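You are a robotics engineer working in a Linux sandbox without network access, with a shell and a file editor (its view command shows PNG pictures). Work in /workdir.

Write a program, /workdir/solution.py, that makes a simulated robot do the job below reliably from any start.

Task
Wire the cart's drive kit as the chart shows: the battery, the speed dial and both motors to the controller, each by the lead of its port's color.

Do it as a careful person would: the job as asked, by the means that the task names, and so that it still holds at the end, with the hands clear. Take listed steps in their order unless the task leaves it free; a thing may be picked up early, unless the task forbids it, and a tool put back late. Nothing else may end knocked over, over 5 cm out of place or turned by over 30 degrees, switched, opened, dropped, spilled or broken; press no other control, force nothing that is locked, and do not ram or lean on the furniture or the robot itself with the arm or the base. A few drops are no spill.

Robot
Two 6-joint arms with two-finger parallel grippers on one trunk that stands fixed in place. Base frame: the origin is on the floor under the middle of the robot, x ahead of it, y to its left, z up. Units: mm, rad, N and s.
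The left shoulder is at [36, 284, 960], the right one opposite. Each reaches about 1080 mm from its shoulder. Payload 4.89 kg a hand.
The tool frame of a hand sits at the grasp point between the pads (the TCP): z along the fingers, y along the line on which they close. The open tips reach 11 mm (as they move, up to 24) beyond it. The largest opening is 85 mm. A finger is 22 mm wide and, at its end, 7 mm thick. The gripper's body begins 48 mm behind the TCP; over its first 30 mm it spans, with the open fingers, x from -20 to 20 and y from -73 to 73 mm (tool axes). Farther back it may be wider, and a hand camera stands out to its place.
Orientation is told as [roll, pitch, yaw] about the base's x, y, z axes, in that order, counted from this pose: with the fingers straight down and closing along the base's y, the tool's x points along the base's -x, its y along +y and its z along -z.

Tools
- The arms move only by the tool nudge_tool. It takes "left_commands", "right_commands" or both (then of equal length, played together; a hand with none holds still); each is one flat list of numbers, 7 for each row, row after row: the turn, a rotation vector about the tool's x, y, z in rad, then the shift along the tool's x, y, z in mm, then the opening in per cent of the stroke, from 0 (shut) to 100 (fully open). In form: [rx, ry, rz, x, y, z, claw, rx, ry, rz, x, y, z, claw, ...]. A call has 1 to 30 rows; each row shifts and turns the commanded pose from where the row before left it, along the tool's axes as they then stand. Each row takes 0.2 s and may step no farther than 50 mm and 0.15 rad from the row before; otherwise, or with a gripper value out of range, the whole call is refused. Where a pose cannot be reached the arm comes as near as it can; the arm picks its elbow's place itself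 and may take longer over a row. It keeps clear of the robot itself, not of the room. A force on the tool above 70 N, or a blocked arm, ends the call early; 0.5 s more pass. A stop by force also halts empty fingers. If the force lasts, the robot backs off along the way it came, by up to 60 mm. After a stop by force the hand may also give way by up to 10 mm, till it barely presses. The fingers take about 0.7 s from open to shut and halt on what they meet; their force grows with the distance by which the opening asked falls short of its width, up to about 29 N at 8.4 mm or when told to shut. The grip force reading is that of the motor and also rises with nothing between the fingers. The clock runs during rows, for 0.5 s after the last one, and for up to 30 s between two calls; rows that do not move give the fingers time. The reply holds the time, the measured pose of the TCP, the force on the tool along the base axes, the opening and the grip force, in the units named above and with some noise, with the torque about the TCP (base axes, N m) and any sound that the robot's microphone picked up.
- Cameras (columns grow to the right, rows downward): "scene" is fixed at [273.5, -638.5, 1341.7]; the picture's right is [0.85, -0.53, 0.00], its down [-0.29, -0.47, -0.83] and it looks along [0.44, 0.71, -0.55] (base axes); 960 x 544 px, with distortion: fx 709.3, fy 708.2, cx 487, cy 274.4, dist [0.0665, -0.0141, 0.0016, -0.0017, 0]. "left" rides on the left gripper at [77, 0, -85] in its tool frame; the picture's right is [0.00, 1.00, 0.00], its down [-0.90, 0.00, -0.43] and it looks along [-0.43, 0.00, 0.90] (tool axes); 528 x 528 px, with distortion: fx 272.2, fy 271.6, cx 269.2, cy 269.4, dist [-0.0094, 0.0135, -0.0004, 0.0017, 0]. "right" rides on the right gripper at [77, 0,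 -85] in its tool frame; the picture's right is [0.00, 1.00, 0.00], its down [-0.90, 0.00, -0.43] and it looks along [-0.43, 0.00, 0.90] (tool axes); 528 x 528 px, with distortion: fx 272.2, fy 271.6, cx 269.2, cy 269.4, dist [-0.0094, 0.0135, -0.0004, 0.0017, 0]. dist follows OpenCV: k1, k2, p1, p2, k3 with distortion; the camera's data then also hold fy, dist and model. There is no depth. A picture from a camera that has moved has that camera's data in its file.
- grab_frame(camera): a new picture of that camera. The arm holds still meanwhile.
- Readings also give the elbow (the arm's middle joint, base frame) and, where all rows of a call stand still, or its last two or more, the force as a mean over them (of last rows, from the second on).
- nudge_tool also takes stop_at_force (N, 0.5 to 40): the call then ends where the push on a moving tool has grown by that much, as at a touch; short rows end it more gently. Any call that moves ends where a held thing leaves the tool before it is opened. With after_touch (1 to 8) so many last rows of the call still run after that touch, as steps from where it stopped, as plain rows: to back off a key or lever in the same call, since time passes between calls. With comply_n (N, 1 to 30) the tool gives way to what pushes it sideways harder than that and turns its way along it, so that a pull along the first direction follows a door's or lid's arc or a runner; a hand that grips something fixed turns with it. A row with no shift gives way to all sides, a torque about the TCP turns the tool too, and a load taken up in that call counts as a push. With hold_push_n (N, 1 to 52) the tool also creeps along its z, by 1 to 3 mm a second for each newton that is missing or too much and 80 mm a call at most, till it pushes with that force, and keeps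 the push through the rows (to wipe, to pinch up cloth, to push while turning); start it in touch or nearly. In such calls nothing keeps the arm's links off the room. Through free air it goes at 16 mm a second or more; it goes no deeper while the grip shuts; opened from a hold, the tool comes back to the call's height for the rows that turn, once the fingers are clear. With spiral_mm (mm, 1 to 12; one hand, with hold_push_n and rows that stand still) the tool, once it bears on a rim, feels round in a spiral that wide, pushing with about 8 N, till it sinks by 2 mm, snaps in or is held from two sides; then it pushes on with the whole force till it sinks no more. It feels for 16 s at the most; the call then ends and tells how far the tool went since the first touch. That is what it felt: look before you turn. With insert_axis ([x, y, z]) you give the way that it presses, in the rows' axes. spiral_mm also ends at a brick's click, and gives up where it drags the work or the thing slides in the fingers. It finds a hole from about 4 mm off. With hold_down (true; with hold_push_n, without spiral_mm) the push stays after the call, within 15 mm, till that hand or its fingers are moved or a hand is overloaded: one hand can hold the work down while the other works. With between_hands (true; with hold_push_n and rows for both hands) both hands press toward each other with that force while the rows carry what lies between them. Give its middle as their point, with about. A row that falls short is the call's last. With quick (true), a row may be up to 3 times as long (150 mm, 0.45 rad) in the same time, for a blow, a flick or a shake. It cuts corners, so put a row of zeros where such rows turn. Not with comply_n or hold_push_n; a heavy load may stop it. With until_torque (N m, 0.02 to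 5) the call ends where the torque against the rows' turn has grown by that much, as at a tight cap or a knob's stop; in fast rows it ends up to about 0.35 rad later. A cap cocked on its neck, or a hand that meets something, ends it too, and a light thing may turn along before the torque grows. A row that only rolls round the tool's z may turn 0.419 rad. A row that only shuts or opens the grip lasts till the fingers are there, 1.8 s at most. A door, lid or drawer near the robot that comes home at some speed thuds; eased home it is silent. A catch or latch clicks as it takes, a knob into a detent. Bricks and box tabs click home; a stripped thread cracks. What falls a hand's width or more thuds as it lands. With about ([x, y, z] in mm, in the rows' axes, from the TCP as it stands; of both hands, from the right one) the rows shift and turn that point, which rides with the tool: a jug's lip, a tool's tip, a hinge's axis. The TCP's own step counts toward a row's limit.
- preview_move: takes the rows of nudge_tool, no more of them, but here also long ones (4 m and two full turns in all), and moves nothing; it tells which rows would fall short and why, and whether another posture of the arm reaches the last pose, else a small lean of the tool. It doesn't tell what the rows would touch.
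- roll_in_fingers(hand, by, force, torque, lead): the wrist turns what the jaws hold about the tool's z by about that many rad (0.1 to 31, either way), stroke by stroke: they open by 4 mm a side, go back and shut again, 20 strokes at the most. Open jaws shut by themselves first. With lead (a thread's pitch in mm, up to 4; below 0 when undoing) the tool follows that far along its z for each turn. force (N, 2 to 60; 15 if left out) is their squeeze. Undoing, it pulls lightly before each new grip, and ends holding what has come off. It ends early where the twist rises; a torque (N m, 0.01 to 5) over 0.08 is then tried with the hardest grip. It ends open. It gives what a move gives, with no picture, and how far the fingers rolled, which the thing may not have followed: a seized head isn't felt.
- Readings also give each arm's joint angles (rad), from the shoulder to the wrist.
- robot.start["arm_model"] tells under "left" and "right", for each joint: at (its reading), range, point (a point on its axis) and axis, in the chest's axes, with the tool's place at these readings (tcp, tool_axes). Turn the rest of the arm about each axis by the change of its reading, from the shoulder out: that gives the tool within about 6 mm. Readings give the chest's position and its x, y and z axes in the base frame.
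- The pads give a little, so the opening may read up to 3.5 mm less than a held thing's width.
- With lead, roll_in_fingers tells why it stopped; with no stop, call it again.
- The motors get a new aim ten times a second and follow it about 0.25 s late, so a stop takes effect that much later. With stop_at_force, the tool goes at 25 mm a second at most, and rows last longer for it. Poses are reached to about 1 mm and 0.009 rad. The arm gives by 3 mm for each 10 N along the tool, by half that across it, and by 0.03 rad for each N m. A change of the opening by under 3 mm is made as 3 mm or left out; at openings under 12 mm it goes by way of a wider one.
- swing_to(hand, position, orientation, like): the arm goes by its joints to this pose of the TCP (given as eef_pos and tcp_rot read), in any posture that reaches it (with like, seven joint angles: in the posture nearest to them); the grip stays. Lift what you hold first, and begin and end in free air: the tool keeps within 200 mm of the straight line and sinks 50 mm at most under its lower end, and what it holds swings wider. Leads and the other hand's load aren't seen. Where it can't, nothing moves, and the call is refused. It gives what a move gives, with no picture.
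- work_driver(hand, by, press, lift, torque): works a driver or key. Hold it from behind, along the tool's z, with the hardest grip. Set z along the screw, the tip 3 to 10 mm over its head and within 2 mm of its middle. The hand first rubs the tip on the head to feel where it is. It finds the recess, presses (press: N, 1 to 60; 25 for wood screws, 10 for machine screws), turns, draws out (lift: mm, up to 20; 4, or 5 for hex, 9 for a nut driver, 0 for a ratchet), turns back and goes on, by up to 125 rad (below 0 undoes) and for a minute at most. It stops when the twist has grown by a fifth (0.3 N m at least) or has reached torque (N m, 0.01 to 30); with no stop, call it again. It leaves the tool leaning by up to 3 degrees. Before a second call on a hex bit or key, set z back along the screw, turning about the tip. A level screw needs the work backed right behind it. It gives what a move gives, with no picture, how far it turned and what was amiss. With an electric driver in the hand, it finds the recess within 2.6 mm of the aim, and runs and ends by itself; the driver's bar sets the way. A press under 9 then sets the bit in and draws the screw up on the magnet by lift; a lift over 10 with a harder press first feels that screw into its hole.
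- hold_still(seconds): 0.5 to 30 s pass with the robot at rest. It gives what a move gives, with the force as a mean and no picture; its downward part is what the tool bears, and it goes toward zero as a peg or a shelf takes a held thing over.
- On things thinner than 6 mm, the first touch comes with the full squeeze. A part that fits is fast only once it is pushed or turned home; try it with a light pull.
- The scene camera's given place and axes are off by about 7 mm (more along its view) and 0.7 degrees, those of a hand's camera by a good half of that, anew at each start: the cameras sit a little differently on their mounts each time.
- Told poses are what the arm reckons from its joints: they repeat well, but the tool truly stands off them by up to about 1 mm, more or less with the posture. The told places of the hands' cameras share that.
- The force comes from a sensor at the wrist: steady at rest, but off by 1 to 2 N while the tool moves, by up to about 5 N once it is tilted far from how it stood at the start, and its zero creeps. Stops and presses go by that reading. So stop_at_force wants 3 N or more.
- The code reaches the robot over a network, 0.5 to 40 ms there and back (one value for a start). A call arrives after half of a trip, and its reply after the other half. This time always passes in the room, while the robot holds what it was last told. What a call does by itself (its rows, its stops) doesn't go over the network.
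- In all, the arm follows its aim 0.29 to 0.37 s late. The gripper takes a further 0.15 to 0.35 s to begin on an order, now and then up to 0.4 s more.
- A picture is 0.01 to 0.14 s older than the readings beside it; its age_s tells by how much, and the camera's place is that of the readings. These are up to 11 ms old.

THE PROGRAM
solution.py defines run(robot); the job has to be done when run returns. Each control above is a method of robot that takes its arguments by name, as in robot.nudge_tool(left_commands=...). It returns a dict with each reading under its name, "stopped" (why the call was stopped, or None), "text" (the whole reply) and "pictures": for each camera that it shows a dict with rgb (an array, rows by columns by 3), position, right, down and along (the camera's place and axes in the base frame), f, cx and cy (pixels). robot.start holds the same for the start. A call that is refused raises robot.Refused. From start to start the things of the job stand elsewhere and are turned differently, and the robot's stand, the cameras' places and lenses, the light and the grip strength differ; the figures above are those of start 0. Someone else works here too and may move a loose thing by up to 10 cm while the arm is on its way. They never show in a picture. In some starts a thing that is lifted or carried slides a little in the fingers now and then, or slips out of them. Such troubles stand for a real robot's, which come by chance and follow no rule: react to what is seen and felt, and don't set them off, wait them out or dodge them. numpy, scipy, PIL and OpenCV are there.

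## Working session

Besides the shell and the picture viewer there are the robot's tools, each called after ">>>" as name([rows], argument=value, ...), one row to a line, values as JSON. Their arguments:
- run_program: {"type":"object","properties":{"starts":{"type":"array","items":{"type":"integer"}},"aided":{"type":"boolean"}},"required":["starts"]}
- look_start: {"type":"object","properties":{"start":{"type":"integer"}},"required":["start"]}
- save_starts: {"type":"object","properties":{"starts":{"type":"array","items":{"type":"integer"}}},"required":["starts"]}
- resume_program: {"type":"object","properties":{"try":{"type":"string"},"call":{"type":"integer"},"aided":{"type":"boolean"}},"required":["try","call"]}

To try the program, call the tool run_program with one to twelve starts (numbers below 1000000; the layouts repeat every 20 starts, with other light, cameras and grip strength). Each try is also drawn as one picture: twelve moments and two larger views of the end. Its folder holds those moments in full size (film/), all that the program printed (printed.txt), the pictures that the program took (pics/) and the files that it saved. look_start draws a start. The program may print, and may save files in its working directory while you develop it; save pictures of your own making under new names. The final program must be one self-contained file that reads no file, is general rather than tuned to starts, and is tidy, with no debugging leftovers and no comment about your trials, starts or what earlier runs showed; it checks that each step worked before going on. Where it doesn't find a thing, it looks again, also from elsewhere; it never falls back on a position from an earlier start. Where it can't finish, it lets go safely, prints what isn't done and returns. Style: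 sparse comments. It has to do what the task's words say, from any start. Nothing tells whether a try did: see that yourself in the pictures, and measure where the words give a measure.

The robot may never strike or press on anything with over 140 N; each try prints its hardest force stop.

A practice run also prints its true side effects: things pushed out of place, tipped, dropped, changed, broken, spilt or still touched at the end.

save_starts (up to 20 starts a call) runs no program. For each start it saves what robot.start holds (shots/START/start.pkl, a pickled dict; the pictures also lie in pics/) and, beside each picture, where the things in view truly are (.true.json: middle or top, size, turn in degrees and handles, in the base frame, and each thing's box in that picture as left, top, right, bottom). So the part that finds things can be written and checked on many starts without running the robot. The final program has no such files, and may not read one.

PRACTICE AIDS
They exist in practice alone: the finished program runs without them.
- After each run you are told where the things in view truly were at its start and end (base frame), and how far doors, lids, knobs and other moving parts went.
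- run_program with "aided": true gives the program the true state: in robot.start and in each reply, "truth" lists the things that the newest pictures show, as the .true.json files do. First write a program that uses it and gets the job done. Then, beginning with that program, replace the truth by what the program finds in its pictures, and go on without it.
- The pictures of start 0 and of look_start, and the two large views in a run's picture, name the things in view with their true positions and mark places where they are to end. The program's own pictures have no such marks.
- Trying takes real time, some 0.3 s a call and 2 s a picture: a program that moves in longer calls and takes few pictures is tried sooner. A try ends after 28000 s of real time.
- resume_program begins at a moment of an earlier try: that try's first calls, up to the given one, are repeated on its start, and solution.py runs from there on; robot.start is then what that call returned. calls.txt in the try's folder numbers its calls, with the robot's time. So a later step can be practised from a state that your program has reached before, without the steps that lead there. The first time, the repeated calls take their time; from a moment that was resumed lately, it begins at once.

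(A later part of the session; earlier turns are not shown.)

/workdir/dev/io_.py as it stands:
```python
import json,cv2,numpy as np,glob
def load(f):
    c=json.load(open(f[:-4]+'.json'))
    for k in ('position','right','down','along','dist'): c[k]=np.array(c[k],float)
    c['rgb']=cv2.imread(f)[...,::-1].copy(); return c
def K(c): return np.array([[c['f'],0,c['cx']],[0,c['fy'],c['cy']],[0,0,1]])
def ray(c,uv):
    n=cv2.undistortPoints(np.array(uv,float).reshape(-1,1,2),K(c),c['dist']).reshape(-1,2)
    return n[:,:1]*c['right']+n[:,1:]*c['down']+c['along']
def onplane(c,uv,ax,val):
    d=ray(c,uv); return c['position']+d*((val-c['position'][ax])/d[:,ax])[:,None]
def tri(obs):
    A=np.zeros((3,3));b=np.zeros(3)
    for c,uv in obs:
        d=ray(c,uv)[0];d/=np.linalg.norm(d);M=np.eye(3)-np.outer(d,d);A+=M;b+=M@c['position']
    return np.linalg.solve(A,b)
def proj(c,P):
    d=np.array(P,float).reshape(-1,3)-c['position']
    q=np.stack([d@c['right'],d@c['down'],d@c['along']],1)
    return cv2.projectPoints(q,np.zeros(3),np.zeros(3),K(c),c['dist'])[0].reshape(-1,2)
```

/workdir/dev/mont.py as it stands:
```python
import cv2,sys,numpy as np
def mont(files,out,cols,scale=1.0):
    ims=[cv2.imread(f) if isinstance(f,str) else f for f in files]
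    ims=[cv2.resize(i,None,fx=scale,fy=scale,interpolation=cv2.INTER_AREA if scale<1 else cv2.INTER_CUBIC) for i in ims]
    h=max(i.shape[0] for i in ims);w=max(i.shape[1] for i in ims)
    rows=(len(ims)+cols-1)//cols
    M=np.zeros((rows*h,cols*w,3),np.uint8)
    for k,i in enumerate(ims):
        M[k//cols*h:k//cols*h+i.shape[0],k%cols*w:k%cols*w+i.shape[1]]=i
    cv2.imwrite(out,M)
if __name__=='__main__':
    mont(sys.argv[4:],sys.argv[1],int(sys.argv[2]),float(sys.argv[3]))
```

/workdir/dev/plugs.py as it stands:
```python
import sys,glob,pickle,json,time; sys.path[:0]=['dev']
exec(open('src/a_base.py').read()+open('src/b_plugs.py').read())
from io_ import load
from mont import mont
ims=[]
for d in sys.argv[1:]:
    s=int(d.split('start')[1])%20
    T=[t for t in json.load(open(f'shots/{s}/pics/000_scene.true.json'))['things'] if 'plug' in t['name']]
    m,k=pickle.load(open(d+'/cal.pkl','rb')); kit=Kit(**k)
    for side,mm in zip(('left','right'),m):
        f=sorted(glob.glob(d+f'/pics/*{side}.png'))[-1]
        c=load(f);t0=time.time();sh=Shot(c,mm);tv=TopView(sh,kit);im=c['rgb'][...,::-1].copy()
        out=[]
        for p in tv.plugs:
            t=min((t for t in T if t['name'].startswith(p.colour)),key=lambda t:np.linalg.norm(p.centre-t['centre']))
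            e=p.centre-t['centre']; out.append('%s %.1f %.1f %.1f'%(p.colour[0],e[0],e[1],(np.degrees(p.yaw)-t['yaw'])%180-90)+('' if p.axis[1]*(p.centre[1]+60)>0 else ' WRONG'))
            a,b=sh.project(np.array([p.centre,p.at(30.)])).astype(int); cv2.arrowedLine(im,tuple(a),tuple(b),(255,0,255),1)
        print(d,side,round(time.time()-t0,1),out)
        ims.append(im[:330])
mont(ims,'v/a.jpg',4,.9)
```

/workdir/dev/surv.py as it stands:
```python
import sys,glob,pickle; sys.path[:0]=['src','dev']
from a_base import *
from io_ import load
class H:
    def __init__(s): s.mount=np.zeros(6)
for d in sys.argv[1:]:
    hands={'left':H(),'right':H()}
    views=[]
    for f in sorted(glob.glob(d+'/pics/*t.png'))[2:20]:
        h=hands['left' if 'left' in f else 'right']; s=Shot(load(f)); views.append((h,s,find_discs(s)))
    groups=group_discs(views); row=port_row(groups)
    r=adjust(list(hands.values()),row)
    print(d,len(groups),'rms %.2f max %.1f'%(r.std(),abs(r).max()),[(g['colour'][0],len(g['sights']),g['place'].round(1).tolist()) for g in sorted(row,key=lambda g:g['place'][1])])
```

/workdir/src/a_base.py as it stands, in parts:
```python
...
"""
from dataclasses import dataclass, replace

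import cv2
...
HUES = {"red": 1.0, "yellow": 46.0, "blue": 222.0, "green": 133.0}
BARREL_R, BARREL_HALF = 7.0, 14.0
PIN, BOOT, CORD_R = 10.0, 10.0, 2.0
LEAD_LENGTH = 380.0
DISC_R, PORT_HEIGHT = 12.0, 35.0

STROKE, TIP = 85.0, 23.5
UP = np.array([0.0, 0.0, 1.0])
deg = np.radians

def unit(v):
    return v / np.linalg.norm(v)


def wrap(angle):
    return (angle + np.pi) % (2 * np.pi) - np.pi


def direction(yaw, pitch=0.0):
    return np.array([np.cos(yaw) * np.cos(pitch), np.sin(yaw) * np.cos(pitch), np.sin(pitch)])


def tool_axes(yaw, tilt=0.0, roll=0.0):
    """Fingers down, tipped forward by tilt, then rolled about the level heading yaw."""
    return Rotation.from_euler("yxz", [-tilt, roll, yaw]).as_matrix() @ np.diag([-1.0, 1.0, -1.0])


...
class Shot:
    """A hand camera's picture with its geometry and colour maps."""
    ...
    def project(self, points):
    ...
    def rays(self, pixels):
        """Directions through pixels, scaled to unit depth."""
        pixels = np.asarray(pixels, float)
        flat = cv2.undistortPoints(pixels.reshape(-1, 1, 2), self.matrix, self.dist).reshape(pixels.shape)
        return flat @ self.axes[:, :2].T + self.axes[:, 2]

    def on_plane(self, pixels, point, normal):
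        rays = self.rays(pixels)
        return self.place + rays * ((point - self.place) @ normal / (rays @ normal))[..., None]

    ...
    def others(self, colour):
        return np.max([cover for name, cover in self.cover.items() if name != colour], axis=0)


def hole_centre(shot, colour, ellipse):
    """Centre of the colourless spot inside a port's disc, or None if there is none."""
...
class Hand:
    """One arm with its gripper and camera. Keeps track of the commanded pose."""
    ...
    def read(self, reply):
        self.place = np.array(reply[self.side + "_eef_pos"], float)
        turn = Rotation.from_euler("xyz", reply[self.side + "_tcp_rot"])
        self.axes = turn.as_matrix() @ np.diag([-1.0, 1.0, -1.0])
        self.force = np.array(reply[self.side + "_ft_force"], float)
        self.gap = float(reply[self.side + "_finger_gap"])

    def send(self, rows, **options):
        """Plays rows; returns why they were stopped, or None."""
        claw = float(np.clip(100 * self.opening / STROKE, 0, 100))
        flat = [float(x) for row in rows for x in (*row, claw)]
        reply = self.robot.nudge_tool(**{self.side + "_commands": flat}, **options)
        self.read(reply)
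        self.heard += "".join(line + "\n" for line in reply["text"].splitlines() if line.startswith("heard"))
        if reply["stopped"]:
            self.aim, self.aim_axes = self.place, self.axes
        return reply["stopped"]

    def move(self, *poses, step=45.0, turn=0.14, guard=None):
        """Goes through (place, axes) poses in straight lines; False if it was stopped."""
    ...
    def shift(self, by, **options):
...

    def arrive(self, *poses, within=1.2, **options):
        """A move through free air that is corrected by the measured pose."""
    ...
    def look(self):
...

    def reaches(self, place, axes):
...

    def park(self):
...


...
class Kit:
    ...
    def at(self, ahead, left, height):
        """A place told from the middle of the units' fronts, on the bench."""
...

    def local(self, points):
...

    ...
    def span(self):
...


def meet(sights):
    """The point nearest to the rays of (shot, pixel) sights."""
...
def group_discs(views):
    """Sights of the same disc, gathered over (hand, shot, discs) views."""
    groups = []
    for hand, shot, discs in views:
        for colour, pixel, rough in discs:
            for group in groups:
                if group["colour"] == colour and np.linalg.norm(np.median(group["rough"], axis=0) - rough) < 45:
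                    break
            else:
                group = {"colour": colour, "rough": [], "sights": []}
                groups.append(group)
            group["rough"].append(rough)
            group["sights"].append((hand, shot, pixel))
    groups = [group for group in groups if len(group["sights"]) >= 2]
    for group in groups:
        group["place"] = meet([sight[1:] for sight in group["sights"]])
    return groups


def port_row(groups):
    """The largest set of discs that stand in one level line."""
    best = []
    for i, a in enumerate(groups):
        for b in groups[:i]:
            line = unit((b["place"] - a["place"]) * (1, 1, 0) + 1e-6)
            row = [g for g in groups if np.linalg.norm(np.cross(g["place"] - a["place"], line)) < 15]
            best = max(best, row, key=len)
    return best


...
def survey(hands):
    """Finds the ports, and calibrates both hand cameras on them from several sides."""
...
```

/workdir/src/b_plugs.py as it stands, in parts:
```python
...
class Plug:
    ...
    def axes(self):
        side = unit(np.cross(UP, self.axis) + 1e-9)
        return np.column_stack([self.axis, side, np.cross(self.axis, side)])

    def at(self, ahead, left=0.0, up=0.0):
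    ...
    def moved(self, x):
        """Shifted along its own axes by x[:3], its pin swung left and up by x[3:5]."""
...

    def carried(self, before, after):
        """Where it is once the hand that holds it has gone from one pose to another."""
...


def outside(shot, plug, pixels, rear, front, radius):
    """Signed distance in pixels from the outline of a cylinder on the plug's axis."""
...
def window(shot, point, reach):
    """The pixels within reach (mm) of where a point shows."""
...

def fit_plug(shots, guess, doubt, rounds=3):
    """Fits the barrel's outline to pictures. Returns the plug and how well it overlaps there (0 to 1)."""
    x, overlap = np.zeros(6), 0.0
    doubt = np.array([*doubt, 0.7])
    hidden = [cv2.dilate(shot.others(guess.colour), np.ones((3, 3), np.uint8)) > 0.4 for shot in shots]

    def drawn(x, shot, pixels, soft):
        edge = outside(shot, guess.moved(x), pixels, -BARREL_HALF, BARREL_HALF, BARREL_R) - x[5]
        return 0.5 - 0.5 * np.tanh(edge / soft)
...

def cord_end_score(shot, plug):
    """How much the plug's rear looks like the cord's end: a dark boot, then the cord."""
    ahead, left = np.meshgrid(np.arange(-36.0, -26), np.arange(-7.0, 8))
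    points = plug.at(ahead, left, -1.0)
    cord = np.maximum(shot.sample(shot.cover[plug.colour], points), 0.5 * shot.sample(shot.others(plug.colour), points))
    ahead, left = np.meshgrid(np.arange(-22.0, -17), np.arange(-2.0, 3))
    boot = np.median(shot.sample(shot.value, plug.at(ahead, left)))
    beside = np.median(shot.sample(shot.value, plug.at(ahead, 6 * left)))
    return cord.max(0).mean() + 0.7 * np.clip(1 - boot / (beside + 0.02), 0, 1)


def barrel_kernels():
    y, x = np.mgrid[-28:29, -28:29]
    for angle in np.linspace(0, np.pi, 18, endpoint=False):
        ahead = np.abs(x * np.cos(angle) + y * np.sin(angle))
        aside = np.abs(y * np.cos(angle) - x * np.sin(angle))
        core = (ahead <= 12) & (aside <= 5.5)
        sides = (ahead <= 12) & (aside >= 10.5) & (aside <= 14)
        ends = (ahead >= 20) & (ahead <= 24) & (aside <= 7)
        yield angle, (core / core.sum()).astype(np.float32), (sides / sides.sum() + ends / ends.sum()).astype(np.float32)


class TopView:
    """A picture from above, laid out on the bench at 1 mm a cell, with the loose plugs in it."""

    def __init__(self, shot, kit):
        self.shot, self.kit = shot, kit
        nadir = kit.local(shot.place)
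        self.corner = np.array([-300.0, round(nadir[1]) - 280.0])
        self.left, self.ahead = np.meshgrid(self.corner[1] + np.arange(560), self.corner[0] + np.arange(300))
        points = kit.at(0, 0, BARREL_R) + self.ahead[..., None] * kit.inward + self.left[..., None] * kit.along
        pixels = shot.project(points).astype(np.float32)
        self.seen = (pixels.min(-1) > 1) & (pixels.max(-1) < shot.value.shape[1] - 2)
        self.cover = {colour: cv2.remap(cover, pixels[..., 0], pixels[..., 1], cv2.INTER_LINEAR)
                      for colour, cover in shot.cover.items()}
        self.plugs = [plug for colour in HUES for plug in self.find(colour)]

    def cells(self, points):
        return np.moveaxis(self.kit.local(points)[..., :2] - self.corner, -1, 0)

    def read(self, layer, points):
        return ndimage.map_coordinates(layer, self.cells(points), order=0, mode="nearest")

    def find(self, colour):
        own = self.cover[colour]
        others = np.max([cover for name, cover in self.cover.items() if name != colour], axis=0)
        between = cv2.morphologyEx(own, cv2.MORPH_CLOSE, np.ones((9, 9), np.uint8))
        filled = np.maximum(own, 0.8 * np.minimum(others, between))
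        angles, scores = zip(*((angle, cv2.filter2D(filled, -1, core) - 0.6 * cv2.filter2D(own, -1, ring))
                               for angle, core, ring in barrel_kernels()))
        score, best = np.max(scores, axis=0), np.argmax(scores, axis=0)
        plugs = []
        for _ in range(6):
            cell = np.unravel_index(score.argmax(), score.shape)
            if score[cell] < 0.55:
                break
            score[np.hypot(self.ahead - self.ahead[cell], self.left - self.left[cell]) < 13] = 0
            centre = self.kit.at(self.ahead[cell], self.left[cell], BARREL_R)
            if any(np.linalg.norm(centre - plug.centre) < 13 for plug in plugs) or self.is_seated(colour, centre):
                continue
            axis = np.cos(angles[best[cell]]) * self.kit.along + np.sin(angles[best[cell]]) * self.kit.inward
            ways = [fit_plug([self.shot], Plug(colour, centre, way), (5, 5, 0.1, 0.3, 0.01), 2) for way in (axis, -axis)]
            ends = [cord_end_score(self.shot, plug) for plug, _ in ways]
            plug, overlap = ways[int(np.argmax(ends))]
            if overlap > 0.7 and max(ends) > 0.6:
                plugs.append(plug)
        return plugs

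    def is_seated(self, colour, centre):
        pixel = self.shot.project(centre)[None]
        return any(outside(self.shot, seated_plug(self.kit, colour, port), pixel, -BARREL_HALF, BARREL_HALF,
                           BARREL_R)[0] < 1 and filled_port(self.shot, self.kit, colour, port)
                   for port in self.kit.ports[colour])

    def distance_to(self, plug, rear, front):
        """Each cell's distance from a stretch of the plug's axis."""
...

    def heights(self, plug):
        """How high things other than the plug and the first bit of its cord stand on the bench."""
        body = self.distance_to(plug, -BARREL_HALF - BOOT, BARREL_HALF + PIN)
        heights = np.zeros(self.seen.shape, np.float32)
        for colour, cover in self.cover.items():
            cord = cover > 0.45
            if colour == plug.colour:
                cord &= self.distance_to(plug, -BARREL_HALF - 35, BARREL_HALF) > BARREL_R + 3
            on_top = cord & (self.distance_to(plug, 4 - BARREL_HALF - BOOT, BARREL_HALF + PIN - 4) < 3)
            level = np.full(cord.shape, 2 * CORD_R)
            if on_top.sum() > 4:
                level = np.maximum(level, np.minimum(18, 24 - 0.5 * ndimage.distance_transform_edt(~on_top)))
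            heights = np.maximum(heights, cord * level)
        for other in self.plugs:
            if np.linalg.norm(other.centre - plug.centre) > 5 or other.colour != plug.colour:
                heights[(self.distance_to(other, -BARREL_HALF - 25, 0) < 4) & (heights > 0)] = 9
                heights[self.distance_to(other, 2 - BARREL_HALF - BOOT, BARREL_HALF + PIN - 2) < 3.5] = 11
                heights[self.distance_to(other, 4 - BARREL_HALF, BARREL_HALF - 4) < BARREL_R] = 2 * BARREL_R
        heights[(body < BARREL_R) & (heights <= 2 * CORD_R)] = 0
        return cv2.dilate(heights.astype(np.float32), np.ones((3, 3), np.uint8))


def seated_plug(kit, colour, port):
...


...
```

```bash
cd /workdir && python - <<'E'
s=open('src/a_base.py').read()
s=s.replace('''    groups = [group for group in groups if len(group["sights"]) >= 2]
    for group in groups:
        group["place"] = meet([sight[1:] for sight in group["sights"]])
    return groups
''','''    for group in groups:
        sights = group["sights"]
        while len(sights) >= 2:
            group["place"] = place = meet([sight[1:] for sight in sights])
            misses = [np.linalg.norm(np.cross(place - shot.place, unit(shot.rays(pixel)))) for _, shot, pixel in sights]
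            if max(misses) < 16:
                break
            del sights[int(np.argmax(misses))]
    kept = []
    for group in sorted(groups, key=lambda group: -len(group["sights"])):
        if len(group["sights"]) >= 2 and all(np.linalg.norm(group["place"] - other["place"]) > 25 for other in kept):
            kept.append(group)
    return kept
''')
s=s.replace('''    """The largest set of discs that stand in one level line."""''','''    """The largest set of discs that stand in one level line, with two of a colour at most."""''')
s=s.replace('''            best = max(best, row, key=len)
    return best
''','''            best = max(best, row, key=len)
    return [group for colour in HUES for group in [g for g in best if g["colour"] == colour][:2]]
''')
open('src/a_base.py','w').write(s)

s=open('src/b_plugs.py').read()
a=s.index('def barrel_kernels'); b=s.index('    def cells(self')
s=s[:a]+'''def barrel_kernels():
    y, x = np.mgrid[-26:27, -26:27]
    for angle in np.linspace(0, np.pi, 12, endpoint=False):
        ahead = np.abs(x * np.cos(angle) + y * np.sin(angle))
        aside = np.abs(y * np.cos(angle) - x * np.sin(angle))
        core = (ahead <= 12) & (aside <= 5.5)
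        sides = (ahead <= 12) & (aside >= 10.5) & (aside <= 14)
        ends = (ahead >= 20) & (ahead <= 24) & (aside <= 7)
        yield angle, np.float32(core / core.sum()), np.float32(sides / sides.sum() + ends / ends.sum())


class TopView:
    """A picture from above, laid out on the bench at 1 mm a cell, with the loose plugs in it."""

    def __init__(self, shot, kit):
        self.shot, self.kit = shot, kit
        nadir = kit.local(shot.place)
        self.corner = np.array([-270.0, round(nadir[1]) - 280.0])
        self.left, self.ahead = np.meshgrid(self.corner[1] + np.arange(560), self.corner[0] + np.arange(270))
        points = kit.at(0, 0, BARREL_R) + self.ahead[..., None] * kit.inward + self.left[..., None] * kit.along
        u, v = np.float32(shot.project(points)).transpose(2, 0, 1)
        self.seen = (np.minimum(u, v) > 1) & (np.maximum(u, v) < shot.value.shape[1] - 2)
        self.seen &= (self.left > kit.span[0] - MARGIN) & (self.left < kit.span[1] + MARGIN)
        self.cover = {}
        for colour, cover in shot.cover.items():
            tint = shot.chroma * cover
            peak = cv2.dilate(tint, np.ones((7, 7), np.uint8)) + 1e-3
            sharp = cover * np.clip((tint / peak - 0.25) / 0.25, 0, 1)
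            self.cover[colour] = cv2.remap(sharp, u, v, cv2.INTER_LINEAR) * self.seen
        self.plugs = [plug for colour in HUES for plug in self.find(colour)]

'''+s[b:]
a=s.index('        plugs = []\n        for _ in range(6)'); b=s.index('    def is_seated')
s=s[:a]+'''        plugs = []
        for _ in range(6):
            cell = np.unravel_index(score.argmax(), score.shape)
            if score[cell] < 0.55:
                break
            score[np.hypot(self.ahead - self.ahead[cell], self.left - self.left[cell]) < 14] = 0
            centre = self.kit.at(self.ahead[cell], self.left[cell], BARREL_R)
            if self.is_seated(colour, centre):
                continue
            axis = np.cos(angles[best[cell]]) * self.kit.along + np.sin(angles[best[cell]]) * self.kit.inward
            guess = max((Plug(colour, centre, way) for way in (axis, -axis)), key=lambda p: cord_end_score(self.shot, p))
            plug, overlap = fit_plug(self.shot, guess, (5, 5, 0.1, 0.3, 0.01), 2)
            print('   cand', colour, self.kit.local(centre).round(), round(float(score.max()), 2), round(overlap, 2), [round(cord_end_score(self.shot, Plug(colour, plug.centre, s * plug.axis)), 2) for s in (1, -1)]) if VERBOSE else 0  # dbg
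            if overlap > 0.68 and cord_end_score(self.shot, plug) > 0.6:
                if all(np.linalg.norm(plug.centre - other.centre) > 12 for other in plugs):
                    plugs.append(plug)
        return plugs

'''+s[b:]
a=s.index('def fit_plug'); b=s.index('def cord_end_score')
s=s[:a]+'''def fit_plug(shot, guess, doubt, rounds=3):
    """Fits the barrel's outline to a picture. Returns the plug and how well it overlaps there (0 to 1)."""
    x, overlap = np.zeros(6), 0.0
    doubt = np.array([*doubt, 0.7])
    hidden = cv2.dilate(shot.others(guess.colour), np.ones((3, 3), np.uint8)) > 0.4

    for soft in np.geomspace(2.0, 0.8, rounds):
        plug = guess.moved(x)
        pixels = window(shot, plug.centre, 28)
        if len(pixels) < 100:
            return guess, 0.0
        pixels = pixels[outside(shot, plug, pixels, -BARREL_HALF, BARREL_HALF, BARREL_R) < 2 + 3 * soft]
        pixels = pixels[outside(shot, plug, pixels, -BARREL_HALF - 25, -BARREL_HALF, 4.0) > 0.5]
        pixels = pixels[~hidden[pixels[:, 1], pixels[:, 0]]]
        seen = shot.cover[guess.colour][pixels[:, 1], pixels[:, 0]]

        def drawn(x):
            edge = outside(shot, guess.moved(x), pixels, -BARREL_HALF, BARREL_HALF, BARREL_R) - x[5]
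            return 0.5 - 0.5 * np.tanh(edge / soft)

        x = least_squares(lambda x: np.append(drawn(x) - seen, x / doubt), x, x_scale=doubt, max_nfev=12, ftol=1e-3).x
        overlap = np.minimum(drawn(x), seen).sum() / (np.maximum(drawn(x), seen).sum() + 1)
    return guess.moved(x), overlap


'''+s[b:]
s=s.replace('''        side = unit(np.cross(UP, self.axis) + 1e-9)
        return np.column_stack([self.axis, side, np.cross(self.axis, side)])
''','''        return np.column_stack([self.axis, direction(self.yaw + np.pi / 2), direction(self.yaw, self.pitch + np.pi / 2)])
''')
open('src/b_plugs.py','w').write(s)
s=open('src/a_base.py').read()
s=s.replace("DISC_R, PORT_HEIGHT = 12.0, 35.0\n","DISC_R, PORT_HEIGHT = 12.0, 35.0\nMARGIN = 115.0  # the work area reaches this far beyond the outer ports\nVERBOSE = False  # dbg\n")
open('src/a_base.py','w').write(s)
E
sed -i 's/^from io_ import load/VERBOSE=len(sys.argv)<3\nfrom io_ import load/' dev/plugs.py
python dev/surv.py runs/008_start13 | cut -c1-100;  python dev/plugs.py runs/007_start0 runs/007_start2 runs/008_start5 runs/008_start6 runs/008_start8 runs/008_start14 runs/008_start18; python dev/plugs.py runs/008_start18
```

```text
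runs/008_start13 8 rms 0.34 max 1.1 [('g', 7, [789.9, -264.7, 776.0]), ('y', 13, [790.2, -160.0, 775
runs/007_start0 left 3.1 ['r 1.0 1.6 -2.7', 'y 0.8 1.2 0.0', 'b 0.3 1.1 0.2', 'g 1.4 0.7 0.0']
runs/007_start0 right 2.6 ['r 0.8 0.3 -0.3', 'y 0.8 0.7 -0.0', 'b 0.7 1.0 -0.5', 'g 0.9 0.5 -0.1']
runs/007_start2 left 2.7 ['r -2.0 0.4 0.4', 'y -1.3 0.5 0.3', 'b -1.4 0.5 -0.2', 'g -0.5 0.2 0.5']
runs/007_start2 right 2.8 ['r -0.9 -0.7 0.8', 'y -0.2 -0.5 -2.4', 'b -1.2 -0.4 -0.4', 'g 0.4 -1.0 -0.0']
runs/008_start5 left 2.4 ['r -0.0 0.5 0.3', 'y -0.1 0.7 0.6', 'b -0.4 1.3 0.5', 'g 0.0 0.3 -0.0']
runs/008_start5 right 2.5 ['r 1.0 -0.2 -0.1', 'y 1.1 -1.4 0.8', 'b 0.5 -0.2 0.2', 'g 0.4 -0.6 -0.3']
runs/008_start6 left 2.1 ['r -0.8 0.1 -0.3', 'y -0.7 -0.3 0.8', 'b -0.5 0.7 0.3', 'g -0.7 0.5 0.1']
runs/008_start6 right 2.5 ['r -1.7 -0.3 0.1', 'y -2.6 -0.3 0.5', 'b -1.5 -1.1 1.2', 'g -1.3 -0.7 -0.3']
runs/008_start8 left 2.5 ['r -0.8 0.8 -0.1', 'y -0.3 0.3 -0.3', 'b -0.3 1.0 0.1', 'g 0.0 0.6 -0.1']
runs/008_start8 right 2.8 ['r 0.3 -1.0 -0.2', 'y 0.2 -0.5 0.2', 'b 1.0 -0.5 -0.2', 'g 0.7 -0.4 -0.3']
runs/008_start14 left 2.7 ['r 0.5 0.6 0.7', 'y 0.5 0.8 0.1', 'b 0.4 0.7 0.9', 'g 0.2 1.0 -0.7']
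runs/008_start14 right 2.7 ['r 0.6 -0.1 -0.1', 'y 0.6 -0.6 -0.7', 'b 0.5 -0.5 -0.9', 'g 0.0 0.4 -0.0']
runs/008_start18 left 3.3 ['r -1.0 0.2 0.2', 'r 0.1 0.7 6.4', 'y -0.1 0.2 -5.3', 'b -0.1 -0.0 -0.2', 'g 0.5 0.1 0.7']
runs/008_start18 right 2.9 ['r 0.7 0.7 4.9', 'y 0.7 0.3 1.7', 'b 1.4 0.2 -0.3', 'g 1.6 0.8 0.3']
   cand red [-35. 318.   7.] 0.98 0.92 [np.float32(1.4), np.float32(0.26)]
   cand red [ -31. -109.    7.] 0.44 0.9 [np.float32(1.37), np.float32(0.01)]
   cand yellow [-74. 138.   7.] 0.51 0.91 [np.float32(1.44), np.float32(0.13)]
   cand blue [-111.  253.    7.] 0.42 0.94 [np.float32(1.44), np.float32(0.15)]
   cand green [-186.  208.    7.] 0.42 0.95 [np.float32(1.46), np.float32(0.15)]
runs/008_start18 left 3.4 ['r -1.0 0.2 0.2', 'r 0.1 0.7 6.4', 'y -0.1 0.2 -5.3', 'b -0.1 -0.0 -0.2', 'g 0.5 0.1 0.7']
   cand red [ -30. -107.    7.] 0.44 0.92 [np.float32(1.41), np.float32(0.16)]
   cand yellow [ -41. -282.    7.] 0.54 0.9 [np.float32(1.54), np.float32(0.07)]
   cand blue [ -69. -171.    7.] 0.45 0.94 [np.float32(1.42), np.float32(0.1)]
   cand green [-191. -218.    7.] 0.42 0.95 [np.float32(1.46), np.float32(0.3)]
runs/008_start18 right 3.0 ['r 0.7 0.7 4.9', 'y 0.7 0.3 1.7', 'b 1.4 0.2 -0.3', 'g 1.6 0.8 0.3']
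```

```bash
cd /workdir && cat > src/c_grips.py <<'E'


# ---------------------------------------------------------------- grips

@dataclass
class Grip:
    place: np.ndarray
    axes: np.ndarray
    opening: float
    width: float
    firm: bool  # deep and straight enough to push the plug home
    score: float
    kind: tuple


def gripper_outline(opening):
    """Points on the outside of the gripper and its camera, in the tool frame."""
    half = opening / 2
    corners = np.array([(11, half + 7, TIP), (8, half + 13, 18), (8, half + 13, -15), (14, half + 29, -20),
                        (20, half + 41, -45), (20, 66, -70), (20, 66, -78), (27, 27, -130)])
    edge = np.concatenate([np.linspace(a, b, 5) for a, b in zip(corners, corners[1:])])
    boxes = np.array([(-57, 21, -80), (-57, 21, -122), (67, 21, -86), (94, 21, -86), (94, 21, -114)])
    side = np.concatenate([edge, edge * (-1, 1, 1), boxes])
    return np.concatenate([side, side * (1, -1, 1)])


def finger_soles(opening, width):
    """Points under the fingers, over the whole way that they close."""
    half = opening / 2
    soles = [(x, y, TIP) for x in np.linspace(-11, 11, 12) for y in np.linspace(width / 2 + 0.5, half + 7, 8)]
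    soles += [(x, half + y, 18) for x in np.linspace(-8, 8, 7) for y in (9, 11, 13)]
    return np.concatenate([soles, np.array(soles) * (1, -1, 1)])


def clearance(kit, seated, points):
    """The least distance of points from the units, the seated plugs and what stands beside the work."""
    ahead, left, height = kit.local(points).T
    right_end, left_end = kit.span
    beyond = np.maximum(right_end - left, left - left_end)
    gaps = [np.maximum.reduce([front - ahead, height - top, beyond - 50]) for front, top in UNIT_STEPS]
    gaps += [90 - ahead, np.maximum(left_end + 88 - left, height - 55)]
    for port in seated:
        offset = kit.local(points) - kit.local(port)
        offset[:, 0] -= np.clip(offset[:, 0], -2 * BARREL_HALF - BOOT - 5, 0)
        gaps.append(np.linalg.norm(offset, axis=1) - BARREL_R)
    return np.min(gaps)


def plan_grips(view, plug, seated):
    """All ways to take a plug that keep clear of the things round it, the best first."""
    kit, heights, grips = view.kit, view.heights(plug), []
    holds = [(ahead, 2 * BARREL_R, opening) for ahead in (-3, 1, -7, 6, -11) for opening in (22, 19)]
    holds.append((-BARREL_HALF - 13, 8, 14))
    for (ahead, width, opening), tilt, back in product(holds, (TILT, 0), (False, True)):
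        soles, outline = finger_soles(opening, width), gripper_outline(opening)
        yaw = wrap(plug.yaw + back * np.pi)
        if abs(yaw) > deg(150):
            continue
        for roll in (0, 5, -5, 10, -10, 15, -15, 20, -20, 25, -25, 30, -30):
            axes = tool_axes(yaw, deg(tilt), deg(roll))
            level = plug.at(ahead) - TIP * axes[:, 2]
            under = level + soles @ axes.T
            depth = np.min(under[:, 2] - kit.table - view.read(heights, under) - LIFT_OFF) / -axes[2, 2]
            if depth < -1.5:
                continue
            place = level + depth * axes[:, 2]
            room = clearance(kit, seated, place + outline @ axes.T)
            if room < 2:
                continue
            firm = tilt == TILT and not back and -7 <= ahead <= 1 and abs(roll) <= 5 and depth > 2.4 and room > 4
            score = (min(depth, 4.5) + 0.3 * min(room, 10) + 10 * firm + 0.3 * (opening == 22)
                     - 0.1 * abs(ahead + 3) - 0.02 * abs(roll) - 0.5 * back)
            grips.append(Grip(place, axes, opening, width, firm, score, (ahead, tilt, roll, back)))
    return sorted(grips, key=lambda grip: -grip.score)


def free_spot(view, plug, seated, allowed):
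    """The nearest place where the plug can be laid with room all round for a firm grip."""
    kit = view.kit
    room = ndimage.distance_transform_edt((view.heights(plug, own_cord=False) == 0) & view.seen)
    right_end, left_end = kit.span
    ahead, left = np.meshgrid(np.arange(-200.0, -70, 5), np.arange(right_end - 60, left_end + 50, 5))
    spots = kit.at(0, 0, BARREL_R) + ahead.reshape(-1, 1) * kit.inward + left.reshape(-1, 1) * kit.along
    heading = np.clip(wrap(plug.yaw - kit.yaw), -deg(110), deg(110)) + kit.yaw
    options = []
    for yaw in heading + deg((0, 25, -25)):
        axis, side = direction(yaw), direction(yaw + np.pi / 2)
        beside = np.min([view.read(room, spots + a * axis + b * side) for a in (-11, -3, 5) for b in (-13, 0, 13)], 0)
        ends = np.min([view.read(room, spots + a * axis) for a in (-30, -20, 20)], 0)
        way = spots - plug.centre
        cost = (np.linalg.norm(way, axis=1) + 1.5 * np.clip(-way @ plug.axis, 0, None) + 25 * abs(yaw - heading)
                + 12 * np.clip(18 - beside, 0, None) + 60 * (beside < 9) + 5 * np.clip(12 - ends, 0, None))
        options += zip(cost, spots, [yaw] * len(spots))
    for _, spot, yaw in sorted(options, key=lambda option: option[0]):
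        axes = tool_axes(yaw, deg(TILT))
        place = spot - 19 * axes[:, 2]
        if allowed(place, axes) and clearance(kit, seated, place + gripper_outline(22) @ axes.T) > 14:
            return Plug(plug.colour, spot, direction(yaw))
    return None
E
cat > src/d_job.py <<'E'


# ---------------------------------------------------------------- the job

class Wiring:
    def __init__(self, hands, kit):
        self.hands, self.kit = hands, kit
        self.wired = set()  # (colour, index of the port)
        self.working = None
        self.failed = Counter()

    @property
    def seated(self):
        return [self.kit.ports[colour][index] for colour, index in self.wired]

    def use(self, hand):
        if self.working not in (None, hand):
            self.working.park()
        self.working = hand

    def rise(self, hand):
        hand.shift(UP * max(self.kit.table + 170 - hand.aim[2], 0))

    def view(self, hand, left, ahead=-50.0):
        self.use(hand)
        hand.opening = STROKE
        hand.arrive((self.kit.at(ahead, left, 230), tool_axes(self.kit.yaw)), within=4)
        view = TopView(hand.look(), self.kit)
        print("view", hand.side, round(left), [(p.colour[0], *self.kit.local(p.centre)[:2].round().astype(int).tolist(), round(np.degrees(p.yaw))) for p in view.plugs])  # dbg
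        return view

    def hand_at(self, left):
        if self.working and self.working.sign * left > -40:
            return self.working
        return self.hands[0] if left > 0 else self.hands[1]

    def find(self, colour, side):
        """A loose plug of this colour, if possible the one at that side of the bench, and a view of it."""
        for left, ahead in ((170 * side, -50), (-170 * side, -50), (0, -90), (280 * side, -100), (-280 * side, -100)):
            view = self.view(self.hand_at(left), left, ahead)
            plugs = [plug for plug in view.plugs if plug.colour == colour]
            if not plugs:
                continue
            plug = max(plugs, key=lambda plug: side * plug.centre[1])
            place = self.kit.local(plug.centre)
            if abs(place[1] - left) > 130:
                view = self.view(self.hand_at(place[1]), place[1])
                plugs = [other for other in view.plugs if other.colour == colour]
                if not plugs:
                    continue
                plug = min(plugs, key=lambda other: np.linalg.norm(other.centre - plug.centre))
            return view, plug
        return None, None

    def plugging_pose(self, port):
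        axes = tool_axes(self.kit.yaw, deg(TILT))
        return port - (BARREL_HALF + 3) * self.kit.inward - 19 * axes[:, 2], axes

    def take(self, hand, view, plug, grip):
        """Closes the fingers on a plug. Returns the plug in the tool frame and whether the hold is firm."""
        self.use(hand)
        along = grip.axes[:, 2]
        over = grip.place - 120 * along
        hand.opening = grip.opening
        high = np.array([*over[:2], max(over[2], self.kit.table + 190)])
        if not hand.arrive((high, grip.axes), (over, grip.axes), (grip.place - 48 * along, grip.axes), within=2):
            print("  hover not reached", hand.place.round(), (grip.place - 48 * along).round())  # dbg
            self.back_off(hand)
            return None, False
        seen, overlap = fit_plug(hand.look(), plug, (3, 3, 0.3, 0.1, 0.02))
        off, turn = seen.centre - plug.centre, wrap(seen.yaw - plug.yaw)
        print("  hover", off.round(1), round(np.degrees(turn), 1), round(overlap, 2))  # dbg
        if overlap < 0.6 or np.linalg.norm(off) > 6 or abs(turn) > deg(12):
            self.back_off(hand)
            return None, False
        seen = Plug(plug.colour, np.array([*seen.centre[:2], plug.centre[2]]), direction(seen.yaw))
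        spin = Rotation.from_rotvec(turn * UP).as_matrix()
        place, axes = seen.centre + spin @ (grip.place - plug.centre), spin @ grip.axes
        along = axes[:, 2]
        hand.arrive((place - 28 * along, axes), within=0.7)
        hand.shift(22 * along, step=5, guard=5)
        touched = not hand.move((hand.aim + ((place - hand.aim) @ along + 4) * along, hand.aim_axes), step=1.5, guard=4)
        lowest = np.min((hand.place + finger_soles(grip.opening, grip.width) @ hand.axes.T)[:, 2])
        print("  touch", touched, round(lowest - self.kit.table, 1), "past", round((hand.place - place) @ along, 1), hand.force.round(1))  # dbg
        on_bench = touched and abs(lowest - self.kit.table) < 2.8
        if (hand.place - place) @ along < -6:
            self.back_off(hand)
            return None, False
        hand.shift(-LIFT_OFF * along)
        hand.grip(0)
        print("  gap", hand.gap, hand.force.round(1))  # dbg
        if not 0.6 * grip.width < hand.gap < 19:
            self.let_go(hand, grip.opening)
            return None, False
        if on_bench:
            seen.centre[2] = lowest + BARREL_R
        held = seen.carried((hand.place, hand.axes), TOOL)
        held = Plug(plug.colour, held.centre * (1, 0, 1), unit(held.axis * (1, 0, 1)))
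        return held, grip.firm and on_bench and abs(hand.gap - PINCHED) < 1.2

    def back_off(self, hand):
        hand.shift(-hand.aim_axes[:, 2] * 70)
        self.rise(hand)

    def let_go(self, hand, opening=22.0):
        hand.grip(opening)
        self.back_off(hand)

    def holding(self, hand):
        return hand.gap > 2.5

    def pose_for(self, held, goal, roll=0.0):
        """The hand's pose that brings a held plug to the goal, level."""
        back = held.axis[0] > 0
        forward = -held.axis if back else held.axis
        axes = tool_axes(goal.yaw + back * np.pi, np.arctan2(forward[2], -forward[0]), roll)
        return goal.centre - axes @ held.centre, axes

    def lay(self, hand, held, goal):
        """Carries a held plug low over the bench, sets it down and lets go."""
        place, axes = self.pose_for(held, goal)
        lifted = hand.aim - 22 * hand.aim_axes[:, 2]
        height = max(lifted[2], place[2] + 22)
        halfway = np.array([*(lifted + 0.6 * (place - lifted))[:2], height])
        arrived = hand.move((lifted, hand.aim_axes), (halfway, hand.aim_axes), (np.array([*place[:2], height]), axes),
                            step=10, turn=0.08, guard=PULL_LIMIT)
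        print("  lay", self.kit.local(goal.centre).round(), round(np.degrees(goal.yaw)), arrived, hand.gap, hand.stop)  # dbg
        self.set_down(hand, place[2])

    def set_down(self, hand, height):
        if self.holding(hand):
            if hand.shift(UP * min(height + 4 - hand.aim[2], 0), step=5, guard=5):
                hand.shift(-6 * UP, step=1.5, guard=4)
            hand.shift(LIFT_OFF * UP)
        self.let_go(hand)

    def bring(self, hand, held, port):
        """Carries a held plug to the front of its port."""
        kit = self.kit
        goal = Plug(held.colour, port - (BARREL_HALF + STAND_OFF) * kit.inward, kit.inward)
        place, axes = self.pose_for(held, goal)
        lifted = hand.aim - 40 * hand.aim_axes[:, 2]
        start, end = kit.local(lifted), kit.local(place)
        swung = kit.at(min(start[0], -100), start[1] + 0.4 * (end[1] - start[1]), 110)
        poses = (lifted, hand.aim_axes), (swung, axes), (kit.at(end[0] - 25, end[1], 110), axes), (place, axes)
        return hand.move(*poses, step=10, turn=0.1, guard=PULL_LIMIT) and self.holding(hand)

    def aim_at(self, hand, held, port):
        """Looks at the held plug and the port together. Returns both as they are seen, or None."""
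        kit = self.kit
        shot = hand.look()
        pose = hand.place, hand.axes
        guess = held.carried(TOOL, pose)
        seen, overlap = fit_plug(shot, guess, (1.5, 1.0, 0.5, 0.01, 0.02))
        size = DISC_R * np.array([np.cos(t) * kit.along + np.sin(t) * UP for t in np.linspace(0, 6, 12)])
        pixel = hole_centre(shot, held.colour, cv2.fitEllipse(np.float32(shot.project(port + size))))
        hole = port if pixel is None else shot.on_plane(pixel, port, kit.inward)
        print("  sight", ((seen.centre - guess.centre) @ guess.axes).round(1), round(np.degrees(seen.pitch - guess.pitch), 1), round(overlap, 2), "hole", (hole - port).round(1), pixel is not None, "gap", hand.gap, "f", hand.force.round(1))  # dbg
        if overlap < 0.6 or np.linalg.norm(seen.centre - guess.centre) > 5:
            return None, None
        return seen.carried(pose, TOOL), hole if np.linalg.norm(hole - port) < 3 else port

    def push_home(self, hand, held, port):
        """Pushes a held plug into its port. True once it sits there."""
        inward = self.kit.inward
        for feel in (False, True, True):
            seen, hole = self.aim_at(hand, held, port)
            if seen is None:
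                return False
            seen = replace(seen, axis=held.axis)
            home, axes = self.pose_for(seen, seated_plug(self.kit, held.colour, hole))
            hand.arrive((home - (PIN + 6) * inward, axes), within=0.6, step=10, guard=PULL_LIMIT)
            hand.heard = ""
            if feel:
                hand.shift(12 * inward, step=1.5, guard=4)
                hand.send([(0.0,) * 6] * 5, hold_push_n=PUSH + 1, spiral_mm=5, insert_axis=list(hand.axes.T @ inward))
            else:
                hand.shift((PIN + 14) * inward, step=1.5, guard=PUSH)
            short = (home - hand.place) @ inward
            print("  push", feel, "short", round(short, 1), repr(hand.heard), hand.force.round(1), hand.stop, hand.gap)  # dbg
            hand.aim, hand.aim_axes = hand.place, hand.axes
            if "snap" in hand.heard:
                return True
            hand.heard = ""
            if not hand.shift(-5 * inward, step=1, guard=5) and short < 4 and "pop" not in hand.heard:
                hand.shift(6 * inward, step=1, guard=PUSH)
                return True
            hand.shift(-12 * inward, step=3)
            hand.arrive((home - STAND_OFF * inward, axes), step=10)
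        return False

    def attempt(self, colour, side):
        """One go at one end of a lead: seats a plug, or lays it where it is better to take."""
        kit = self.kit
        view, plug = self.find(colour, side)
        if plug is None:
            return
        free = [index for index in (0, 1) if (colour, index) not in self.wired]
        index = free[-1] if plug.axis @ kit.along > 0 else free[0]
        port = kit.ports[colour][index]
        pluggers = [hand for hand in self.hands if hand.reaches(*self.plugging_pose(port))] or self.hands

        options = [(grip.score - 2 * self.failed[colour, grip.kind] + 0.2 * (hand is self.working)
                    + 0.004 * hand.sign * kit.local(plug.centre + port)[1] * 0
                    - 10 * (grip.firm and hand not in pluggers), hand, grip)
                   for grip in plan_grips(view, plug, self.seated) for hand in self.hands
                   if hand.reaches(grip.place, grip.axes)]
        if not options:
            print("  no grip")  # dbg
            return
        score, hand, grip = max(options, key=lambda option: option[0])
        print(" ", colour, index, hand.side, "grip", grip.kind, grip.opening, grip.firm, round(score, 1))  # dbg
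        held, firm = self.take(hand, view, plug, grip)
        if held is None:
            self.failed[colour, grip.kind] += 1
            return

        if firm and hand in pluggers:
            if self.bring(hand, held, port) and self.push_home(hand, held, port):
                self.wired.add((colour, index))
                self.let_go(hand)
                return
            print("  not seated", hand.stop, hand.gap)  # dbg
            plug = held.carried(TOOL, (hand.place, hand.axes))
            plug = Plug(colour, plug.centre, direction(plug.yaw))

        anchors = [kit.ports[colour][i] for i in (0, 1) if i not in free]

        def allowed(place, axes):
            return (hand.reaches(place, axes) and any(other.reaches(place, axes) for other in pluggers)
                    and all(np.linalg.norm(place - anchor) < LEAD_LENGTH - 20 for anchor in anchors))

        goal = free_spot(view, plug, self.seated, allowed)
        if goal is None:
            self.set_down(hand, kit.table + TIP)
        else:
            self.lay(hand, held, goal)

    def wire(self, colour):
        for _ in range(9):
            free = [index for index in (0, 1) if (colour, index) not in self.wired]
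            if not free:
                return
            side = FIRST_SIDE[colour] if len(free) == 2 else 2 * free[0] - 1
            self.attempt(colour, side)


FIRST_SIDE = {"red": 1, "yellow": -1, "blue": 1, "green": -1}


def run(robot):
    hands = [Hand(robot, "left"), Hand(robot, "right")]
    kit = survey(hands)
    if kit is None:
        print("Not done: the eight ports were not all found, so nothing is wired.")
        return
    import pickle; pickle.dump(([h.mount for h in hands], kit.__dict__), open("cal.pkl", "wb"))  # dbg
    job = Wiring(hands, kit)
    for colour in HUES:
        job.wire(colour)
    job.view(hands[0], 120), job.view(hands[1], -120)  # dbg
    job.use(None)
    print("wired", sorted(job.wired))  # dbg
E
python - <<'E'
s=open('src/a_base.py').read()
s=s.replace("from dataclasses import dataclass, replace\n","from collections import Counter\nfrom dataclasses import dataclass, replace\nfrom itertools import product\n")
s=s.replace('''STROKE, TIP = 85.0, 23.5
UP = np.array([0.0, 0.0, 1.0])
''','''UNIT_STEPS = ((0, 95), (13, 123), (33, 148))  # no unit is higher, from so far behind its front on

STROKE, TIP = 85.0, 23.5
PINCHED = 12.9  # the gap that the fingers read on a barrel
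TILT = 10  # degrees that the hand leans away from the units as it plugs in
LIFT_OFF, STAND_OFF = 0.8, 45.0
PUSH, PULL_LIMIT = 17.0, 6.0

UP = np.array([0.0, 0.0, 1.0])
TOOL = np.zeros(3), np.eye(3)
''').replace("VERBOSE = False  # dbg\n\n","VERBOSE = False  # dbg\n")
s=s.replace('''        if reply["stopped"]:
''','''        self.stop = reply["stopped"]  # dbg
        if reply["stopped"]:
''')
open('src/a_base.py','w').write(s)
s=open('src/b_plugs.py').read()
s=s.replace("def heights(self, plug):","def heights(self, plug, own_cord=True):").replace('''                cord &= self.distance_to(plug, -BARREL_HALF - 35, BARREL_HALF) > BARREL_R + 3
''','''                cord &= own_cord & (self.distance_to(plug, -BARREL_HALF - 35, BARREL_HALF) > BARREL_R + 3)
''')
s=s.replace("        return cv2.dilate(heights.astype(np.float32), np.ones((3, 3), np.uint8))","        return heights")
open('src/b_plugs.py','w').write(s)
E
cat > build.sh <<'E'
#!/bin/bash
cd /workdir
cat src/a_base.py src/b_plugs.py src/c_grips.py src/d_job.py > solution.py
if [ "$1" = final ]; then sed -i '/# dbg$/d' solution.py; fi
python -m pyflakes solution.py 2>/dev/null; python -c "import solution"
E
chmod +x build.sh; ./build.sh
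cat > dev/plan.py <<'E'
import sys,glob,pickle,json,time; sys.path[:0]=['dev','.']
from solution import *
from io_ import load
for d in sys.argv[1:]:
    m,k=pickle.load(open(d+'/cal.pkl','rb')); kit=Kit(**k)
    for side,mm in zip(('left','right'),m):
        f=sorted(glob.glob(d+f'/pics/*{side}.png'))[-1]
        tv=TopView(Shot(load(f),mm),kit)
        for p in tv.plugs:
            t0=time.time();g=plan_grips(tv,p,[]);t1=time.time()
            sp=None if g and g[0].firm else free_spot(tv,p,[],lambda a,b:True)
            print(d[5:],p.colour,kit.local(p.centre)[:2].round(),len(g),(g[0].kind,g[0].opening,bool(g[0].firm),round(float(g[0].score),1)) if g else None,'' if sp is None else (kit.local(sp.centre)[:2].round(),round(np.degrees(sp.yaw))),round(t1-t0,1),round(time.time()-t1,1))
E
python dev/plan.py runs/007_start0 runs/008_start14 runs/008_start18
```

```text
007_start0 red [-45. 135.] 17 ((-27.0, 0, -10, False), 14, False, -0.2) (array([-155.,  187.]), 62) 1.3 0.3
007_start0 yellow [-62. 302.] 180 ((-3, 10, -5, False), 22, True, 14.9)  1.6 0.0
007_start0 blue [-119.  209.] 404 ((-3, 10, 0, False), 22, True, 17.7)  1.3 0.0
007_start0 green [-199.  216.] 404 ((-3, 10, 0, False), 22, True, 17.7)  1.5 0.0
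007_start0 red [-110. -277.] 402 ((-3, 10, 0, False), 22, True, 17.7)  1.3 0.0
007_start0 yellow [ -84. -121.] 169 ((-3, 10, -5, False), 19, True, 14.7)  1.5 0.0
007_start0 blue [ -93. -214.] 301 ((-3, 10, 0, False), 19, True, 17.4)  1.5 0.0
007_start0 green [-191. -208.] 404 ((-3, 10, 0, False), 22, True, 17.7)  1.3 0.0
008_start14 red [-46. 126.] 98 ((-11, 0, -15, False), 19, False, 3.7) (array([-80., 142.]), 67) 1.3 0.2
008_start14 yellow [-125.  276.] 404 ((-3, 10, 0, False), 22, True, 17.7)  1.3 0.0
008_start14 blue [-46. 258.] 101 ((-3, 0, -15, False), 19, False, 4.5) (array([-85., 257.]), 92) 1.3 0.2
008_start14 green [-153.  207.] 402 ((-3, 10, 0, False), 22, True, 17.7)  1.2 0.0
008_start14 red [ -79. -290.] 268 ((-7, 10, 0, False), 22, True, 17.3)  1.4 0.0
008_start14 yellow [-134. -148.] 404 ((-3, 10, 0, False), 22, True, 17.7)  1.3 0.0
008_start14 blue [ -39. -166.] 87 ((-3, 0, 20, False), 19, False, 3.2) (array([-145., -213.]), -89) 1.4 0.2
008_start14 green [-103. -210.] 301 ((-3, 0, 10, False), 22, False, 6.2) (array([-125., -213.]), -86) 1.1 0.2
008_start18 red [-35. 316.] 55 ((-3, 0, -20, False), 19, False, 2.5) (array([-85., 316.]), 90) 1.3 0.2
008_start18 red [ -31. -106.] 0 None (array([-120.,  -79.]), -86) 1.4 0.3
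008_start18 yellow [-74. 138.] 132 ((-27.0, 0, -10, False), 14, False, 4.2) (array([-125.,  126.]), 110) 1.4 0.3
008_start18 blue [-111.  252.] 402 ((-3, 10, 0, False), 22, True, 17.7)  1.6 0.0
008_start18 green [-186.  207.] 404 ((-3, 10, 0, False), 22, True, 17.7)  1.4 0.0
008_start18 red [ -31. -106.] 0 None (array([-110., -119.]), -87) 1.2 0.2
008_start18 yellow [ -42. -280.] 92 ((-3, 0, 15, False), 19, False, 3.4) (array([ -85., -284.]), -89) 1.4 0.2
008_start18 blue [ -69. -170.] 210 ((-3, 10, 5, False), 19, True, 15.8)  1.2 0.0
008_start18 green [-190. -216.] 404 ((-3, 10, 0, False), 22, True, 17.7)  1.4 0.0
```

>>> run_program(starts=[0])

```text
start 0: the program ran to its end; ended at 519 s after 266 calls; force stops 0; side effects: none; picture: runs/009_start0/film.png
truly, at the start (base frame, mm): red lead middle [687.0, -74.0, 745.0]; red plug middle [744.0, 127.0, 747.0], turned 155.0 degrees; red plug middle [680.0, -284.0, 746.0], turned 1.0 degrees; yellow lead middle [717.0, 83.0, 743.0]; yellow plug middle [727.0, 294.0, 747.0], turned -3.0 degrees; yellow plug middle [706.0, -129.0, 747.0], turned -3.0 degrees; blue lead middle [685.0, -10.0, 743.0]; blue plug middle [671.0, 201.0, 747.0], turned 2.0 degrees; blue plug middle [697.0, -222.0, 747.0], turned -2.0 degrees; green lead middle [596.0, -3.0, 743.0]; green plug middle [590.0, 208.0, 746.0], turned 1.0 degrees; green plug middle [598.0, -215.0, 746.0], turned -179.0 degrees; new bag bracket middle [710.0, 385.0, 765.0], turned -6.0 degrees; star knob middle [625.0, 460.0, 749.0], turned -90.0 degrees
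truly, at the end (base frame, mm): red lead middle [670.0, 75.0, 757.0]; red plug middle [775.0, 154.0, 777.0], turned 96.0 degrees; red plug middle [776.0, 53.0, 776.0], turned 91.0 degrees; yellow lead middle [663.0, -38.0, 750.0]; yellow plug middle [696.0, 151.0, 747.0], turned -34.0 degrees; yellow plug middle [776.0, -160.0, 776.0], turned -92.0 degrees; blue lead middle [695.0, 114.0, 756.0]; blue plug middle [776.0, 264.0, 776.0], turned -89.0 degrees; blue plug middle [775.0, -35.0, 776.0], turned -91.0 degrees; green lead middle [672.0, -186.0, 758.0]; green plug middle [775.0, -79.0, 776.0], turned -90.0 degrees; new bag bracket middle [710.0, 385.0, 765.0], turned -6.0 degrees
 [('y', -74, 129, 45), ('b', -122, 209, 92), ('g', -199, 216, 91)]
  blue 1 left grip (-3, 10, 0, False) 22 True 17.9
  hover [-1.7 -1.8 -0.1] -0.0 0.94
  touch True -0.2 past 0.8 [ 0.  -0.3  0.8]
  gap 12.9 [0.1 0.1 0.2]
  sight [0.8 0.4 0.1] 1.5 0.91 hole [0.  0.5 0.1] True gap 12.9 f [ 0.7 -0.3  0. ]
  push False short -0.6 'heard: snap\n' [-0.9 -0.3  0.5] stopped in row 17 (left hand): the force on the tool changed by as much as was asked; the commanded pose now lies on the row's line, as far along as the tool got 12.9
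view right -170 [('b', -114, -83, -75), ('g', -191, -208, -90)]
  blue 0 right grip (-3, 10, 0, False) 22 True 17.9
  hover [-1.7  0.9 -0.1] -0.1 0.95
  touch True -0.2 past 1.0 [0.  0.1 1.9]
  gap 12.9 [-0.4  0.8  1.3]
  sight [1.8 1.1 0.1] 0.6 0.92 hole [ 0.   0.3 -0.5] True gap 12.9 f [-0.4 -0.4  0.5]
  push False short 1.3 'heard: snap\n' [4.1 1.6 1.9] stopped in row 14 (right hand): the force on the tool changed by as much as was asked; the commanded pose now lies on the row's line, as far along as the tool got 12.9
view right -170 [('g', -191, -208, -90)]
  green 0 right grip (-3, 10, 0, False) 22 True 17.9
  hover [-1.8  2.5 -0.1] -0.2 0.94
  touch True 0.0 past 0.8 [-0.2  0.5  2.1]
  gap 12.9 [-0.5  0.   1.8]
  sight [3.3 0.3 0.3] 1.7 0.76 hole [-0.  -0.2  0. ] True gap 12.9 f [-0.2 -0.6  0.6]
  push False short 7.0 '' [-1.3 -1.8  3.2] stopped in row 12 (right hand): the force on the tool changed by as much as was asked; the commanded pose now lies on the row's line, as far along as the tool got 13.2
  sight [3.4 0.8 0.3] 1.7 0.75 hole [-0.  -0.2  0.2] True gap 12.9 f [0.  0.2 0. ]
  push True short -2.1 'heard: snap\n' [-1.4 -0.5  0. ] stopped in row 5 (right hand): it sank and bears again, or is held from two sides; the commanded pose is now the measured one 12.9
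view left 170 [('y', -94, 159, 57), ('g', -225, 64, 98)]
  green 1 left grip (-3, 10, 0, False) 22 True 17.9
  hover [-2.8 -1.1 -0.1] -0.5 0.94
  touch True -0.0 past 1.0 [0.4 0.1 0.2]
  gap 12.9 [0.5 0.4 0.1]
  sight [ 0.1  0.5 -0.1] 0.8 0.91 hole [-0.  -0.3  0.2] True gap 12.9 f [ 0.   0.  -0.4]
  push False short 1.2 'heard: snap\n' [ 5.5 -0.8  0.3] stopped in row 14 (left hand): the force on the tool changed by as much as was asked; the commanded pose now lies on the row's line, as far along as the tool got 12.9
view left 120 [('y', -94, 160, 58)]
view right -120 []
wired [('blue', 0), ('blue', 1), ('green', 0), ('green', 1), ('red', 0), ('red', 1), ('yellow', 0)]
```

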